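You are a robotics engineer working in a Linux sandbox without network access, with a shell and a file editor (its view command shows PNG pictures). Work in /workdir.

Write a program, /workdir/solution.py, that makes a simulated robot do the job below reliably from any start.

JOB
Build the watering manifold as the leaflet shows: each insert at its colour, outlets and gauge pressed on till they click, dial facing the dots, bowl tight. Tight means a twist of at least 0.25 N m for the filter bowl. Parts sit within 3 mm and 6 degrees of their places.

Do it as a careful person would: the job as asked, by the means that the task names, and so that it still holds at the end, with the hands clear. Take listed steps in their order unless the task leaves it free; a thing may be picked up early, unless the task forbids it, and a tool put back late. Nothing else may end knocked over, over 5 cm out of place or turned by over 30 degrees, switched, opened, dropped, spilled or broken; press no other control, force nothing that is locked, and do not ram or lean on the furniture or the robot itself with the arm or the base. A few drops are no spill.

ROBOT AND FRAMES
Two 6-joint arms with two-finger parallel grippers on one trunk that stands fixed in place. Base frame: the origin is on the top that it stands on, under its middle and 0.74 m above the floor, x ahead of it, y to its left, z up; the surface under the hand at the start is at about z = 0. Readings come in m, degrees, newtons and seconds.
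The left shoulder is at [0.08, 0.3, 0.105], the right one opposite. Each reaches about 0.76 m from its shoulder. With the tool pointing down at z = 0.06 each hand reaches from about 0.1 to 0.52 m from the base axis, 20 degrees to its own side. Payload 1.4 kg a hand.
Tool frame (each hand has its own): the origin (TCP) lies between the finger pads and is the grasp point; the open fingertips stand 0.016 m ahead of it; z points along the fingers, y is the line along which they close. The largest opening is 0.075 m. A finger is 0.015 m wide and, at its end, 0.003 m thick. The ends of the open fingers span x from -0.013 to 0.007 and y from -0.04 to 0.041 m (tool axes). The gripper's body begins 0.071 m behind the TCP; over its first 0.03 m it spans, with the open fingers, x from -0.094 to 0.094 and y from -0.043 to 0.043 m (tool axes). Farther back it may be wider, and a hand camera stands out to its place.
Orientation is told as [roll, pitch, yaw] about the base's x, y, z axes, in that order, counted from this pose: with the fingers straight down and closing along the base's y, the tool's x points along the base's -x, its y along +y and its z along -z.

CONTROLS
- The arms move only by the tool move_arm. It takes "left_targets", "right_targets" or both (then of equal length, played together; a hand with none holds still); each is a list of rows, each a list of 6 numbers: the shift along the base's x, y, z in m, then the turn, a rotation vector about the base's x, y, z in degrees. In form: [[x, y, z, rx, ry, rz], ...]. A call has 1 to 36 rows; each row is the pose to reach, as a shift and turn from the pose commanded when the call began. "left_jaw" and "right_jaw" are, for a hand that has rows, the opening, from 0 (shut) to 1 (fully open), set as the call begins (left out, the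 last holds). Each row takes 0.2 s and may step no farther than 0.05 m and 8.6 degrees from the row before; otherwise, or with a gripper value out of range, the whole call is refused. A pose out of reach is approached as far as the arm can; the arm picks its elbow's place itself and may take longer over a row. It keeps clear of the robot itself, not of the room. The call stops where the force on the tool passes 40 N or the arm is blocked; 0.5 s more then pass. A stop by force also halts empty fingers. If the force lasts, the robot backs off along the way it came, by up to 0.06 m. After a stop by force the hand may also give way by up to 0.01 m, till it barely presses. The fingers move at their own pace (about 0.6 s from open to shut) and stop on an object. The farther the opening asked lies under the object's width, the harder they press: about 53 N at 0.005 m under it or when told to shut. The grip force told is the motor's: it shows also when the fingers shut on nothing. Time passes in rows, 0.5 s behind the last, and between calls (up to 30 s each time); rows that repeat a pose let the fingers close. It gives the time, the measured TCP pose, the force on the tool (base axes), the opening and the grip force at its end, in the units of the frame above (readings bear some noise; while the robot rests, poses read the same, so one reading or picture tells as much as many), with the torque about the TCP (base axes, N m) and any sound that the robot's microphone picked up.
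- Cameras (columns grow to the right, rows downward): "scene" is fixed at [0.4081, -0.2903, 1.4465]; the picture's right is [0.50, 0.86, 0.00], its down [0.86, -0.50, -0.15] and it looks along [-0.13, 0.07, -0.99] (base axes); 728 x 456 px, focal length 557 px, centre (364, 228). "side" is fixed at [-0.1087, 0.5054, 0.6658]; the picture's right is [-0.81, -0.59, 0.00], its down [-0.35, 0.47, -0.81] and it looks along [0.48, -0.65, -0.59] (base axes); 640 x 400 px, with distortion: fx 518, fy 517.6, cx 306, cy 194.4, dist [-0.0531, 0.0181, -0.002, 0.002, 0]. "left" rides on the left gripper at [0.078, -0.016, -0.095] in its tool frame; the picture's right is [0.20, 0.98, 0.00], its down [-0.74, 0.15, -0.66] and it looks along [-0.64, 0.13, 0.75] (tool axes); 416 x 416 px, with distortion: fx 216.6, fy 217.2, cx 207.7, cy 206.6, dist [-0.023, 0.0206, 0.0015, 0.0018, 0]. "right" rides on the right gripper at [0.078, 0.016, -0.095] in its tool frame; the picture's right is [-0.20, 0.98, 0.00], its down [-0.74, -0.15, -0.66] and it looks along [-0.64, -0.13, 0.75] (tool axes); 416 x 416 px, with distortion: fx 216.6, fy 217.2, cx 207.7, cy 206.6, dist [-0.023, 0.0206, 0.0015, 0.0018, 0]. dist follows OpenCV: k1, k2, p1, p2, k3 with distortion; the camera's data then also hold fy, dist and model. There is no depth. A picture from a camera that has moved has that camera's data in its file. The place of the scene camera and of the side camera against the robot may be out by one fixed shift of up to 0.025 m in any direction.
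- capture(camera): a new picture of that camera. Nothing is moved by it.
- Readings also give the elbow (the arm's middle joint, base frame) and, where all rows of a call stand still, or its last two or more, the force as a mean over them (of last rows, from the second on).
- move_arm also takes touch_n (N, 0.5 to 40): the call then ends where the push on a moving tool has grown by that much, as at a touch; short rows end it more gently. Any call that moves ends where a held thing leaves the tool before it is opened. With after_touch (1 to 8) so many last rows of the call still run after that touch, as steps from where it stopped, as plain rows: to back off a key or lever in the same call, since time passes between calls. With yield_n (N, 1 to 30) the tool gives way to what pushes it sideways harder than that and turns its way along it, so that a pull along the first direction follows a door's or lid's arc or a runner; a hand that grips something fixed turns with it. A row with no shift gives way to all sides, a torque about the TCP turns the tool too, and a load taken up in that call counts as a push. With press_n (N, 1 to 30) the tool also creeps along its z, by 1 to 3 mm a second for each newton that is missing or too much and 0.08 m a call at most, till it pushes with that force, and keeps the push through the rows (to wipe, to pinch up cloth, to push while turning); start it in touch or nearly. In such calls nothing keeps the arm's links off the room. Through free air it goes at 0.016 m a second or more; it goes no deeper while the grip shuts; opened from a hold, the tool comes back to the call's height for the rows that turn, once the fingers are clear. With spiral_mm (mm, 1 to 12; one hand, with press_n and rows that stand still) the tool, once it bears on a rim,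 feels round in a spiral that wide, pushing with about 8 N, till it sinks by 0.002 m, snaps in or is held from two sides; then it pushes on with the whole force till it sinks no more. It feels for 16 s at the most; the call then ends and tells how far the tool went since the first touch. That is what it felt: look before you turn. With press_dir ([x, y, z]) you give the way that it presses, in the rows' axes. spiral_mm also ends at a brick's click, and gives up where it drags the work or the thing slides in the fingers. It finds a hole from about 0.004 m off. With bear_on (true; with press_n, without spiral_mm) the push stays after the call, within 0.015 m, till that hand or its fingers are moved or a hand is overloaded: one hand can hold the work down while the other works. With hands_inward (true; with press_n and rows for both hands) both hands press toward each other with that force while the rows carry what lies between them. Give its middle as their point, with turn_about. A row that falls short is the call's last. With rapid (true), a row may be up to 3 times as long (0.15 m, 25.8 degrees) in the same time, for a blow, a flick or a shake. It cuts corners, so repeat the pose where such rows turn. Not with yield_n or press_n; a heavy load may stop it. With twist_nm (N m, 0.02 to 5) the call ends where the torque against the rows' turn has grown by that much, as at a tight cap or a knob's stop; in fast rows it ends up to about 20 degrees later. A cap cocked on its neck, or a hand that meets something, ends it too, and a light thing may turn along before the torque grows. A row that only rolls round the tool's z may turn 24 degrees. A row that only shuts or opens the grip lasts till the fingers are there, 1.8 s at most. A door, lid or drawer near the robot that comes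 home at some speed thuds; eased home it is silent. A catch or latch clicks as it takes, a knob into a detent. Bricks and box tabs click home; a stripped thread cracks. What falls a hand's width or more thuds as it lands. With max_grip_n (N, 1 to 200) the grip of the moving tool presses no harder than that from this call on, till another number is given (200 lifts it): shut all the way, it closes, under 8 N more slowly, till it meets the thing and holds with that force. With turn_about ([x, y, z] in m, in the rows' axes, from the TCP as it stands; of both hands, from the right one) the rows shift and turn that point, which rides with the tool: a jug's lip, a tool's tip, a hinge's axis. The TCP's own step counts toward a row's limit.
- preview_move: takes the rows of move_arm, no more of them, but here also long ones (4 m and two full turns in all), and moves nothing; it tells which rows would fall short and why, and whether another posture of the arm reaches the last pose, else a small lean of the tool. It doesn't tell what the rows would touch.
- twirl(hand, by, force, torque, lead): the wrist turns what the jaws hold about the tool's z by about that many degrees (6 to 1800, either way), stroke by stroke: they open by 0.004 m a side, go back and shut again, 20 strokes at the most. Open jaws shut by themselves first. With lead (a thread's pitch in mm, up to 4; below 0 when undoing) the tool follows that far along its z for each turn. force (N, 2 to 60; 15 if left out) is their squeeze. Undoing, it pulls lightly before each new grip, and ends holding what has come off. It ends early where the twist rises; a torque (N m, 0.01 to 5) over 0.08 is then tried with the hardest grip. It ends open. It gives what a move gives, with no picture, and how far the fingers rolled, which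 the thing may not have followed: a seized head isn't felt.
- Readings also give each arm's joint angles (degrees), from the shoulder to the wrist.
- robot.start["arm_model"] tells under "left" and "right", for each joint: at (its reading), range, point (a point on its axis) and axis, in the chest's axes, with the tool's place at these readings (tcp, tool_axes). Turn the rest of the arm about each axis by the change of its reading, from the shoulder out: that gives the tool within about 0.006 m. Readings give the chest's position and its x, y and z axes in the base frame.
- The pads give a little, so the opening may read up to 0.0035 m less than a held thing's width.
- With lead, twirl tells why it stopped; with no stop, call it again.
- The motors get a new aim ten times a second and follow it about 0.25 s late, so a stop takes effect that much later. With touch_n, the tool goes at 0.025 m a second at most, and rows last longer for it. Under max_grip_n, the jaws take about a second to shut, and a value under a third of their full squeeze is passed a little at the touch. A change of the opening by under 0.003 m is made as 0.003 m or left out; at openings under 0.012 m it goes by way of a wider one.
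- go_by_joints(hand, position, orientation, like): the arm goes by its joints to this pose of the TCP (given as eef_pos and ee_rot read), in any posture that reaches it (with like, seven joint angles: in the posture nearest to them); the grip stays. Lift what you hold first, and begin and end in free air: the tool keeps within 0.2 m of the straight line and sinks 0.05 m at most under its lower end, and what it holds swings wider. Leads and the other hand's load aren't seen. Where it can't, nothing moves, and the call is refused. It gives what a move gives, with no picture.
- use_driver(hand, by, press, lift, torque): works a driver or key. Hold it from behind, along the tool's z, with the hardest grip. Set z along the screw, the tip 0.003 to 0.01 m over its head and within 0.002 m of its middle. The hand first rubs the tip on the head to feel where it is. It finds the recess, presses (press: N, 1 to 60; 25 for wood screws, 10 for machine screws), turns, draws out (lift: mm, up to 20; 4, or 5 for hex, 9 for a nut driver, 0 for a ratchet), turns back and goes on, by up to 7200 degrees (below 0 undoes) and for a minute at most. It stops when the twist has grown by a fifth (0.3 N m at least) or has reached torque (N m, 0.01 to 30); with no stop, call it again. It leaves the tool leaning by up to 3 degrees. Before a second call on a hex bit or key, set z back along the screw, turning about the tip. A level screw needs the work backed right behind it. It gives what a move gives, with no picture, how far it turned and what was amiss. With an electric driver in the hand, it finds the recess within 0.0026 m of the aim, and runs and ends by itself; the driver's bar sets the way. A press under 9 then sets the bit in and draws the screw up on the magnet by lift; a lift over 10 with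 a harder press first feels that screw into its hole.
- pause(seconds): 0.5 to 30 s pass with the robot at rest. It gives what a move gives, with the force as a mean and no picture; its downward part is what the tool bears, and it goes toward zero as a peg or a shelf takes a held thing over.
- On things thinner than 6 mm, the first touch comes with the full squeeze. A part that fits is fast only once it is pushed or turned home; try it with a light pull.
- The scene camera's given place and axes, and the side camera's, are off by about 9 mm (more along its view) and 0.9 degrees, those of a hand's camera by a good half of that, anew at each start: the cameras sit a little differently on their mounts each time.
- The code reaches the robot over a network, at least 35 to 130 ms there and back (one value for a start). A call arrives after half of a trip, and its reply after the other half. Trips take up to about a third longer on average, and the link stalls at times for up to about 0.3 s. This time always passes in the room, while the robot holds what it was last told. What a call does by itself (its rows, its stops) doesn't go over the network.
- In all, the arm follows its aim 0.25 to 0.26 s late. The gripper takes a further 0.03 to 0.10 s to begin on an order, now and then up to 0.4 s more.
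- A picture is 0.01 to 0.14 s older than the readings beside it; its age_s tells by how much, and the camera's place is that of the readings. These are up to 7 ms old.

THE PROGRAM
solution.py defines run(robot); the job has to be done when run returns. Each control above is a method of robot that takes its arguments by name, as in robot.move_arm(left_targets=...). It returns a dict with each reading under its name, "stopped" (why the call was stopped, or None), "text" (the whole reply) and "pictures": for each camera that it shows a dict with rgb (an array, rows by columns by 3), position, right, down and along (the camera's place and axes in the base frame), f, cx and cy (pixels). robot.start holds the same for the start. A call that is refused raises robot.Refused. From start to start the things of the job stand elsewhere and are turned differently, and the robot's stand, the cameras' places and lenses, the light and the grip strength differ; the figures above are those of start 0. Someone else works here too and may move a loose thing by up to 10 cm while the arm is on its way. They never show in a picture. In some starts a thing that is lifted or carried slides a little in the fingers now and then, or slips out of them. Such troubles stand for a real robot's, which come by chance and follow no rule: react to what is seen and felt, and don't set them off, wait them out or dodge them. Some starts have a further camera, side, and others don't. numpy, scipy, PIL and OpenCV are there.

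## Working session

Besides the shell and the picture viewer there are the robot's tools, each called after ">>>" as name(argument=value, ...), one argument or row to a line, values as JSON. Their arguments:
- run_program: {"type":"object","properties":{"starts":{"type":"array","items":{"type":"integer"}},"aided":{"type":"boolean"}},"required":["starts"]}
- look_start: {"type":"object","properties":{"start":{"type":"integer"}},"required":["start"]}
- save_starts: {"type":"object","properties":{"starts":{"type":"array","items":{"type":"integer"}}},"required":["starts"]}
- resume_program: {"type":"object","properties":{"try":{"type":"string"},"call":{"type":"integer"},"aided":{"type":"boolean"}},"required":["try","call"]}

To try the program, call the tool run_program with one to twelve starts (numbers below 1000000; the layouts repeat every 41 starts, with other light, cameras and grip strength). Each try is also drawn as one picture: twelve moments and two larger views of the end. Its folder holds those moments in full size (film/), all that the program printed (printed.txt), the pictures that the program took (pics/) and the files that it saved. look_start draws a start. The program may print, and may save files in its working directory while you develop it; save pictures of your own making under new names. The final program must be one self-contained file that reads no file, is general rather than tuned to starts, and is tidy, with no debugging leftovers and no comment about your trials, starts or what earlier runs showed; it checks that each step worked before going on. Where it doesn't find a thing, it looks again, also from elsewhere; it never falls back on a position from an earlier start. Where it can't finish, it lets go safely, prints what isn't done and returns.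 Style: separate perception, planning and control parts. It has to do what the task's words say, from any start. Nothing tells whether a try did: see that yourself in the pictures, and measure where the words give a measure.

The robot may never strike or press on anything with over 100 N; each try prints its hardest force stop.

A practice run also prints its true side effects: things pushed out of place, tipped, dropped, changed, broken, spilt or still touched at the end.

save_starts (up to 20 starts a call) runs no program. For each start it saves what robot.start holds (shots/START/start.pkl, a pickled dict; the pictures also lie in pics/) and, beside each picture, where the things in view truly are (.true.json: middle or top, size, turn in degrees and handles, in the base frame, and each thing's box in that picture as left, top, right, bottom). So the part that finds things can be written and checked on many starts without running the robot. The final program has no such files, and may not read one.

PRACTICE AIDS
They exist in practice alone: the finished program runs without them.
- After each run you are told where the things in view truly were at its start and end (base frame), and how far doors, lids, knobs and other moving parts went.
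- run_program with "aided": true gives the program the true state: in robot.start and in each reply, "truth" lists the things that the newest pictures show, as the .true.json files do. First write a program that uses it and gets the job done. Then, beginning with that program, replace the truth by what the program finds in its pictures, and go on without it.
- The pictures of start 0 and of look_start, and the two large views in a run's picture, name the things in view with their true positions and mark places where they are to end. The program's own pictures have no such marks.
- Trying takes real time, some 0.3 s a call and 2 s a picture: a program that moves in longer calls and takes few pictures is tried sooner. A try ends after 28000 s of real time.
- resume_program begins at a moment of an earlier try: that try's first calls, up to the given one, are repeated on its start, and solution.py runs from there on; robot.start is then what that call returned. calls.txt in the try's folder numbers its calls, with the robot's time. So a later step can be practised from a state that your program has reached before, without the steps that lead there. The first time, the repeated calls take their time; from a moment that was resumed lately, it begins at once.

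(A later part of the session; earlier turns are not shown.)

```bash
cd /workdir && wc src/*.py && cat ed.py && cat build.py
```

```text
   168    826   5937 src/a_geometry.py
   217   1099   9059 src/b_models.py
  1046   6673  52710 src/c_perception.py
   579   3861  28390 src/d_planning.py
   187    941   8385 src/e_control.py
   626   3171  30568 src/f_job.py
  2823  16571 135049 total
def sub(f,a,b,n=1):
    f='/workdir/src/'+{'a':'a_geometry','b':'b_models','c':'c_perception','d':'d_planning','e':'e_control','f':'f_job'}[f]+'.py'
    s=open(f).read();assert a in s,(f,a);assert n==0 or s.count(a)==1,('ambiguous',a);open(f,'w').write(s.replace(a,b))
def between(f,a,z,b):
    "replace from the start of a up to (not including) z"
    f='/workdir/src/'+{'a':'a_geometry','b':'b_models','c':'c_perception','d':'d_planning','e':'e_control','f':'f_job'}[f]+'.py'
    s=open(f).read();assert s.count(a)==1,(f,a,s.count(a));i=s.index(a);j=s.index(z,i) if z else len(s);open(f,'w').write(s[:i]+b+s[j:])
import glob,sys,os
def source(final=False):
    s=''.join(open(f).read() for f in sorted(glob.glob('/workdir/src/*.py')))
    if final: s=''.join(l for l in s.splitlines(True) if not l.rstrip().endswith('#DBG'))
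    return s.replace('#MAT\n',open('/workdir/materials.txt').read())
HOOKS='''
def trace(*a): pass
def shot(*a): pass
def truth_near(*a): pass
def checkpoint(*a): pass
'''
if __name__=='__main__':
    open('/workdir/sol.py','w').write(source()+HOOKS)
    if len(sys.argv)>1:
        open('/workdir/solution.py','w').write(source(True) if sys.argv[1]=='final' else "import sys\nsys.path.insert(0,'/workdir')\nfrom d2 import *\n"+''.join(open('/workdir/'+f).read() for f in sys.argv[1:]))
```

```bash
cd /workdir && cat src/a_geometry.py src/b_models.py
```

```text
"""Builds the watering manifold as its leaflet shows.

The order is the leaflet's: inserts, outlets, seal ring, filter screen, bowl, gauge.
The file has these parts: geometry, models, perception, planning, control and the job.
Lengths are in mm and angles in degrees; a pose is a 4 x 4 matrix. The world frame is the
robot's base frame with the bench top at z = 0.
"""
import contextlib
import copy
import functools
import itertools
from dataclasses import dataclass, field, replace

import cv2
import numpy as np
from scipy.optimize import least_squares
from scipy.spatial.transform import Rotation

cv2.setNumThreads(1)

# ======================================================================================
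# Geometry
# ======================================================================================

UP = np.array([0.0, 0.0, 1.0])
RAD = np.pi / 180


def shift(x=0.0, y=0.0, z=0.0):
    pose = np.eye(4)
    pose[:3, 3] = x, y, z
    return pose


def turn(axis, angle):
    """Pose turned about the x (0), y (1) or z (2) axis."""
    i, j = (axis + 1) % 3, (axis + 2) % 3
    pose = np.eye(4)
    pose[i, i] = pose[j, j] = np.cos(angle * RAD)
    pose[j, i] = np.sin(angle * RAD)
    pose[i, j] = -pose[j, i]
    return pose


def flat(x, y, yaw, z=0.0):
    return shift(x, y, z) @ turn(2, yaw)


def inverse(pose):
    out = np.eye(4)
    out[:3, :3] = pose[:3, :3].T
    out[:3, 3] = -out[:3, :3] @ pose[:3, 3]
    return out


def place(pose, points):
    return np.asarray(points, float) @ pose[:3, :3].T + pose[:3, 3]


def nudged(pose, step, about=None):
    """The pose after a shift and a rotation vector in world axes, turning about a point."""
    about = pose[:3, 3] if about is None else about
    rotation = cv2.Rodrigues(np.asarray(step[3:], float) * RAD)[0]
    out = np.eye(4)
    out[:3, :3] = rotation @ pose[:3, :3]
    out[:3, 3] = rotation @ (pose[:3, 3] - about) + about + step[:3]
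    return out


def gap(start, end, local=(0, 0, 0)):
    """Shift of a point that rides with the pose, and rotation vector, from start to end."""
    rotation = Rotation.from_matrix(end[:3, :3] @ start[:3, :3].T).as_rotvec(degrees=True)
    return np.r_[place(end, local) - place(start, local), rotation]


def length(vector):
    return np.linalg.norm(vector, axis=-1)


def unit(vector):
    return vector / (length(vector)[..., None] + 1e-12)


def heading(vector):
    return np.arctan2(vector[1], vector[0]) / RAD


def lean(pose):
    """Angle between the pose's z axis and the vertical."""
    return np.arccos(np.clip(pose[2, 2], -1, 1)) / RAD


def wrap(angle):
    return (angle + 180) % 360 - 180


def circle(radius, z=0.0, count=32, x=0.0, y=0.0):
    angles = (np.arange(count) + 0.5) * 2 * np.pi / count
    return np.c_[x + radius * np.cos(angles), y + radius * np.sin(angles), np.full(count, float(z))]


def corners(low, high):
    return np.array(list(itertools.product(*zip(low, high))), float)


def along(points, spacing):
    """Points spread evenly along a polyline, and the line's direction at each."""
    points = np.asarray(points, float)
    spots, directions = [], []
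        count = max(1, round(length(b - a) / spacing))
        spots.append(a + np.outer((np.arange(count) + 0.5) / count, b - a))
        directions.append(np.tile(unit(b - a), (count, 1)))
    return np.vstack(spots), np.vstack(directions)


# ----- The arm. Joints: swing, three pitches, side bend, roll about the tool's z. -----

DOWN = np.diag([-1.0, 1.0, -1.0, 1.0])
ARM_BASE = {"left": np.array([60.0, 300.0, 105.0]), "right": np.array([60.0, -300.0, 105.0])}
JOINT_AXIS = (2, 1, 1, 1, 0, 2)
JOINT_AT = ((0, 0, 0), (20, 0, 0), (0, 0, 264), (-60, 0, 245), (0, 0, 74), (0, 0, 0))
TCP_AT = np.array([44.0, 0.0, 166.3])
JOINT_LOW = np.array([-148.0, -88, 2, -88, -88, -118])
JOINT_HIGH = np.array([148.0, 118, 175, 88, 88, 118])


def hand_pose(point, yaw, pitch=0.0):
    """Fingers down, turned by yaw; a positive pitch raises the hand's camera."""
    return flat(point[0], point[1], yaw, point[2]) @ DOWN @ turn(1, pitch)


def link_poses(side, joints):
    """Poses of the six links and, last, of the tool."""
    pose, poses = shift(*ARM_BASE[side]), []
    for axis, at, angle in zip(JOINT_AXIS, JOINT_AT, joints):
        step = turn(axis, angle)
        step[:3, 3] = at
        pose = pose @ step
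        poses.append(pose)
    return poses + [pose @ shift(*TCP_AT)]


def forward(side, joints):
    return link_poses(side, joints)[-1]


def solve_joints(side, tool):
    """Joint angles for one tool pose or a stack of them, with the elbow up; NaN where it is too far."""
    wrist = tool[..., :3, 3] - tool[..., :3, :3] @ TCP_AT - ARM_BASE[side]
    swing = np.arctan2(wrist[..., 1], wrist[..., 0])
    across = np.cos(swing)[..., None] * tool[..., 1, :3] - np.sin(swing)[..., None] * tool[..., 0, :3]
    outward = np.cos(swing) * tool[..., 0, 2] + np.sin(swing) * tool[..., 1, 2]
    pitch = np.arctan2(outward, tool[..., 2, 2]) % (2 * np.pi)
    bend, roll = -np.arcsin(np.clip(across[..., 2], -1, 1)), np.arctan2(across[..., 0], across[..., 1])
    upper, fore, hand = JOINT_AT[2][2], length(JOINT_AT[3]), JOINT_AT[4][2]
    out = length(wrist[..., :2]) - JOINT_AT[1][0] - hand * np.sin(pitch)
    high = wrist[..., 2] - hand * np.cos(pitch)
    cosine = (out ** 2 + high ** 2 - upper ** 2 - fore ** 2) / (2 * upper * fore)
    fold = np.arccos(np.where(np.abs(cosine) <= 1, cosine, np.nan))
    shoulder = np.arctan2(out, high) - np.arctan2(fore * np.sin(fold), upper + fore * cosine)
    elbow = fold + np.arctan2(-JOINT_AT[3][0], JOINT_AT[3][2])
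    return np.stack([swing, shoulder, elbow, pitch - shoulder - elbow, bend, roll], -1) / RAD


def joint_margin(joints):
    """Degrees left to the nearest joint's end; negative where there is no such posture."""
    return np.nan_to_num(np.minimum(joints - JOINT_LOW, JOINT_HIGH - joints).min(-1), nan=-90)


# ======================================================================================
# Models: what the things look like and how much room they take
# ======================================================================================

@dataclass
class Piece:
    """A convex piece of one material. A face has a normal and shows only from that side."""
    material: str
    points: np.ndarray
    level: float
    normal: np.ndarray = None


@dataclass
class Solid:
    """A box, or an upright cylinder, for keeping clear of."""
    pose: np.ndarray
    half: np.ndarray
    is_round: bool = False


class Room:
    """The solids that an arm has to keep clear of."""

    def __init__(self, solids):
        poses = np.array([solid.pose for solid in solids])
        self.axes, self.centres = poses[:, :3, :3], poses[:, :3, 3]
        self.half = np.array([solid.half for solid in solids], float)
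        self.is_round = np.array([solid.is_round for solid in solids])
        self.extent = (np.abs(self.axes) @ self.half[..., None])[..., 0]

    def gaps(self, points, margins=0.0, enough=25.0):
        """The least gap between the points and each solid that is near them."""
        low, high = ((points.T - margins).min(1) - enough, (points.T + margins).max(1) + enough)
        near = ((self.centres + self.extent > low) & (self.centres - self.extent < high)).all(1)
        local = np.abs((points - self.centres[near, None]) @ self.axes[near])
        is_round = self.is_round[near]
        local[is_round, :, 0] = np.hypot(local[is_round, :, 0], local[is_round, :, 1])
        local[is_round, :, 1] = -1e3
        beyond = local - self.half[near, None]
        distance = length(np.maximum(beyond, 0)) + np.minimum(beyond.max(2), 0)
        return np.r_[(distance - margins).min(1), enough]


@dataclass
class Shape:
    """Pieces stacked along z, with the foot at z = 0."""
    pieces: list = field(default_factory=list)
    solids: list = field(default_factory=list)

    def drum(self, material, radius, low, high, bevel=0.0, x=0.0):
        rings = [(radius, low + bevel), (radius, high - bevel)]
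        rings += [(radius - bevel, low), (radius - bevel, high)] if bevel else []
        points = np.vstack([circle(r, z, x=x) for r, z in rings])
        self.pieces.append(Piece(material, points, (low + high) / 2))
        half = np.array([radius, radius, (high - low) / 2])
        self.solids.append(Solid(shift(x, 0, (low + high) / 2), half, True))
        return self

    def block(self, material, low, high):
        low, high = np.array(low, float), np.array(high, float)
        self.pieces.append(Piece(material, corners(low, high), (low[2] + high[2]) / 2))
        self.solids.append(Solid(shift(*(low + high) / 2), (high - low) / 2))
        return self

    def face(self, material, points, normal=UP):
        """Paints a flat patch on the piece that was added last."""
        self.pieces.append(Piece(material, points, self.pieces[-1].level, np.array(normal, float)))
        return self

    def points(self):
        return np.vstack([piece.points for piece in self.pieces])

    def middle(self):
        return (self.points.min(0) + self.points.max(0)) / 2


# ----- The manifold. Its frame lies on the bench under the middle port; x runs from the
# filter head along the ports, and the dots are on the -y side. -----

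COLOURS = ("blue", "yellow", "red", "white", "green")
PORT_X = (-100.0, -50.0, 0.0, 50.0, 100.0)
GAUGE_X, HEAD_X = -155.0, -220.2
BOARD_LOW, BOARD_HIGH = (-299.7, -61.7, 0.0), (148.8, 44.6, 12.0)
DOT_Y, DOT_RADIUS = -33.85, 8.93
BODY_HALF, BODY_TOP, HEAD_RADIUS = 18.56, 42.0, 29.6
PORT_TOP, GAUGE_PORT_TOP, NECK_TOP, BOWL_HOME = 55.0, 57.0, 59.5, 48.0


def board_shape():
    top = BOARD_HIGH[2]
    shape = Shape().block("wood", BOARD_LOW, BOARD_HIGH)
    for colour, x in zip(COLOURS, PORT_X):
        shape.face(colour, circle(DOT_RADIUS, top, x=x, y=DOT_Y))
    shape.block("dark", (-254, -BODY_HALF, top), (120, BODY_HALF, BODY_TOP))
    shape.drum("dark", HEAD_RADIUS, top, BODY_TOP, x=HEAD_X)
    shape.block("brass", (-282, -10, 16), (-254, 10, 37))
    shape.drum("dark", 18.5, BODY_TOP, NECK_TOP, x=HEAD_X)
    shape.drum("brass", 11, BODY_TOP, GAUGE_PORT_TOP, x=GAUGE_X)
    for x in PORT_X:
        shape.drum("dark", 10.5, BODY_TOP, PORT_TOP, x=x)
    return shape


def insert_shape(colour):
    return Shape().drum(colour, 5.2, 0, 12.2, 1.1).drum(colour, 8.5, 12.2, 28, 0.7)


def gauge_shape():
    """The dial faces -y."""
    shape = Shape().drum("brass", 4.8, 0, 13.3, 0.8).block("brass", (-7, -7, 13.3), (7, 7, 24))
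    dial = shift(z=45) @ turn(0, 90)
    shape.pieces.append(Piece("case", place(dial, Shape().drum("case", 21.8, -10, 10, 1.2).points), 45))
    shape.solids.append(Solid(dial, np.array([22.0, 22, 10]), True))
    shape.face("white", place(dial, circle(19.8, 10.4)), (0, -1, 0))
    return shape.face("back", place(dial, circle(21.4, -9.5)), (0, 1, 0))


def leaflet_shape():
    """A sheet that leans back from its lower edge, which runs along x."""
    sheet = turn(0, LEAFLET_SLOPE)
    points = place(sheet, corners((-LEAFLET_HALF, 0, 0), (LEAFLET_HALF, LEAFLET_TALL, 0)))
    solid = Solid(sheet @ shift(0, LEAFLET_TALL / 2, -40), np.array([LEAFLET_HALF, LEAFLET_TALL / 2, 40]))
    return Shape([Piece("white", points, 0)], [solid])


def case_shape():
    shape = Shape().block("paint", (-172, -77, 0), (172, 77, 115))
    shape.solids.append(Solid(shift(z=130), np.array([60.0, 10, 15])))
    return shape


LEAFLET_HALF, LEAFLET_TALL, LEAFLET_SLOPE = 210.0, 300.0, 60.0
BOARD = board_shape()
SHAPES = {
    "board": BOARD,
    **{colour: insert_shape(colour) for colour in COLOURS},
    "outlet": Shape().drum("glass", 14.75, 0, 34.4, 1.5).drum("dark", 14.9, 34.4, 36.2, 0.5)
                     .drum("dark", 3.2, 36.2, 54, 0.8),
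    "ring": Shape().drum("red", 28, 0, 6).face("hollow", circle(20, 6)),
    "screen": Shape().drum("orange", 12, 0, 21).drum("mesh", 11.7, 21, 50).drum("orange", 12, 50, 70),
    "bowl": Shape().drum("blue", 25.5, 0, 18.5).drum("blue", 24.5, 18.5, 69.5).drum("blue", 23, 64, 77, 2.8),
    "gauge": gauge_shape(),
    "rest": Shape().drum("wood", 23, 0, 8).face("wood", circle(16, 11)),
    "strip": Shape().block("wood", (-110, -20, 0), (110, 20, 18)),
    "holder": Shape().block("wood", (-25, -25, 0), (25, 25, 22)),
    "case": case_shape(),
    "leaflet": leaflet_shape(),
    "hose": Shape().drum("dark", 107, 0, 63).face("hollow", circle(80, 32)),
}

STRIP_FLOOR, HOLDER_FLOOR, RING_REST = 6.0, 9.0, 8.0
MAST = np.linspace((0, 0, 0), (-125, 0, 640), 9)
WORK_AREA = np.array([(-620.0, -340), (520, 440)])      # in the board's frame; walls may stand past its high ends
LARGE = ("leaflet", "case", "hose")
PEGS = (*COLOURS, "screen", "gauge")        # parts that go into a hole
PARTS = {**dict.fromkeys(COLOURS, 1), "outlet": 5, "ring": 1, "screen": 1, "bowl": 1, "gauge": 1}


@dataclass(eq=False)
class Thing:
    kind: str
    pose: np.ndarray
    sunk: bool = False          # its stem is in a hole
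    mounted: bool = False
    grain: float = 1.0          # size of a pixel on it when it was last seen
    share: float = 0.0          # of its edges that were found then
    rivals: tuple = ()          # all readings that the picture allowed then

    @property
    def shape(self):
        """What can be seen of it."""
        return Shape(SHAPES[self.kind].pieces[1:], SHAPES[self.kind].solids) if self.sunk else SHAPES[self.kind]

    @property
    def middle(self):
        return place(self.pose, SHAPES[self.kind].middle)

    @property
    def points(self):
        return place(self.pose, SHAPES[self.kind].points)

    @property
    def solids(self):
        return [Solid(self.pose @ solid.pose, solid.half, solid.is_round) for solid in self.shape.solids]


def lying(kind, x, y, yaw, z=0.0, flip=False):
    """A part on its side, with its middle over (x, y) and its top end toward yaw; a gauge dial up, or flipped."""
    shape = SHAPES[kind]
    rise = shape.points[:, 1].max()
    return flat(x, y, yaw, z + rise) @ turn(1, 90) @ turn(2, 90 if flip else -90) @ shift(z=-shape.middle[2])


# ----- A finger, in the tool frame; its thickness counts outward from the pad. -----

FINGER_TIP, FINGER_FRONT = 16.0, 5.0
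FINGER_Z = np.array([16, 14, 10, 0, -10, -20, -30, -40, -47, -62])
FINGER_THICK = np.array([2.6, 3.0, 3.7, 5.49, 7.21, 11.22, 15.44, 19.62, 22.5, 23.0])
FINGER_BACK = np.array([-4.0, -6.4, -11.1, -21.88, -30.59, -39.42, -48.21, -57.0, -75.0, -94.0])
FULL_OPENING = 75.0


def pad_recess(z):
    return -0.54 + 0.06 * (FINGER_TIP - z)


def finger_points(sign, opening, rows):
    """Corners of the stretch of one finger between the given rows of its profile."""
    z, back, thick = FINGER_Z[rows], FINGER_BACK[rows], FINGER_THICK[rows]
    points = np.vstack([np.c_[x + 0 * z, y, z] for x in (FINGER_FRONT, back) for y in (pad_recess(z), thick)])
    points[:, 1] = sign * (points[:, 1] + opening / 2)
    return points
```

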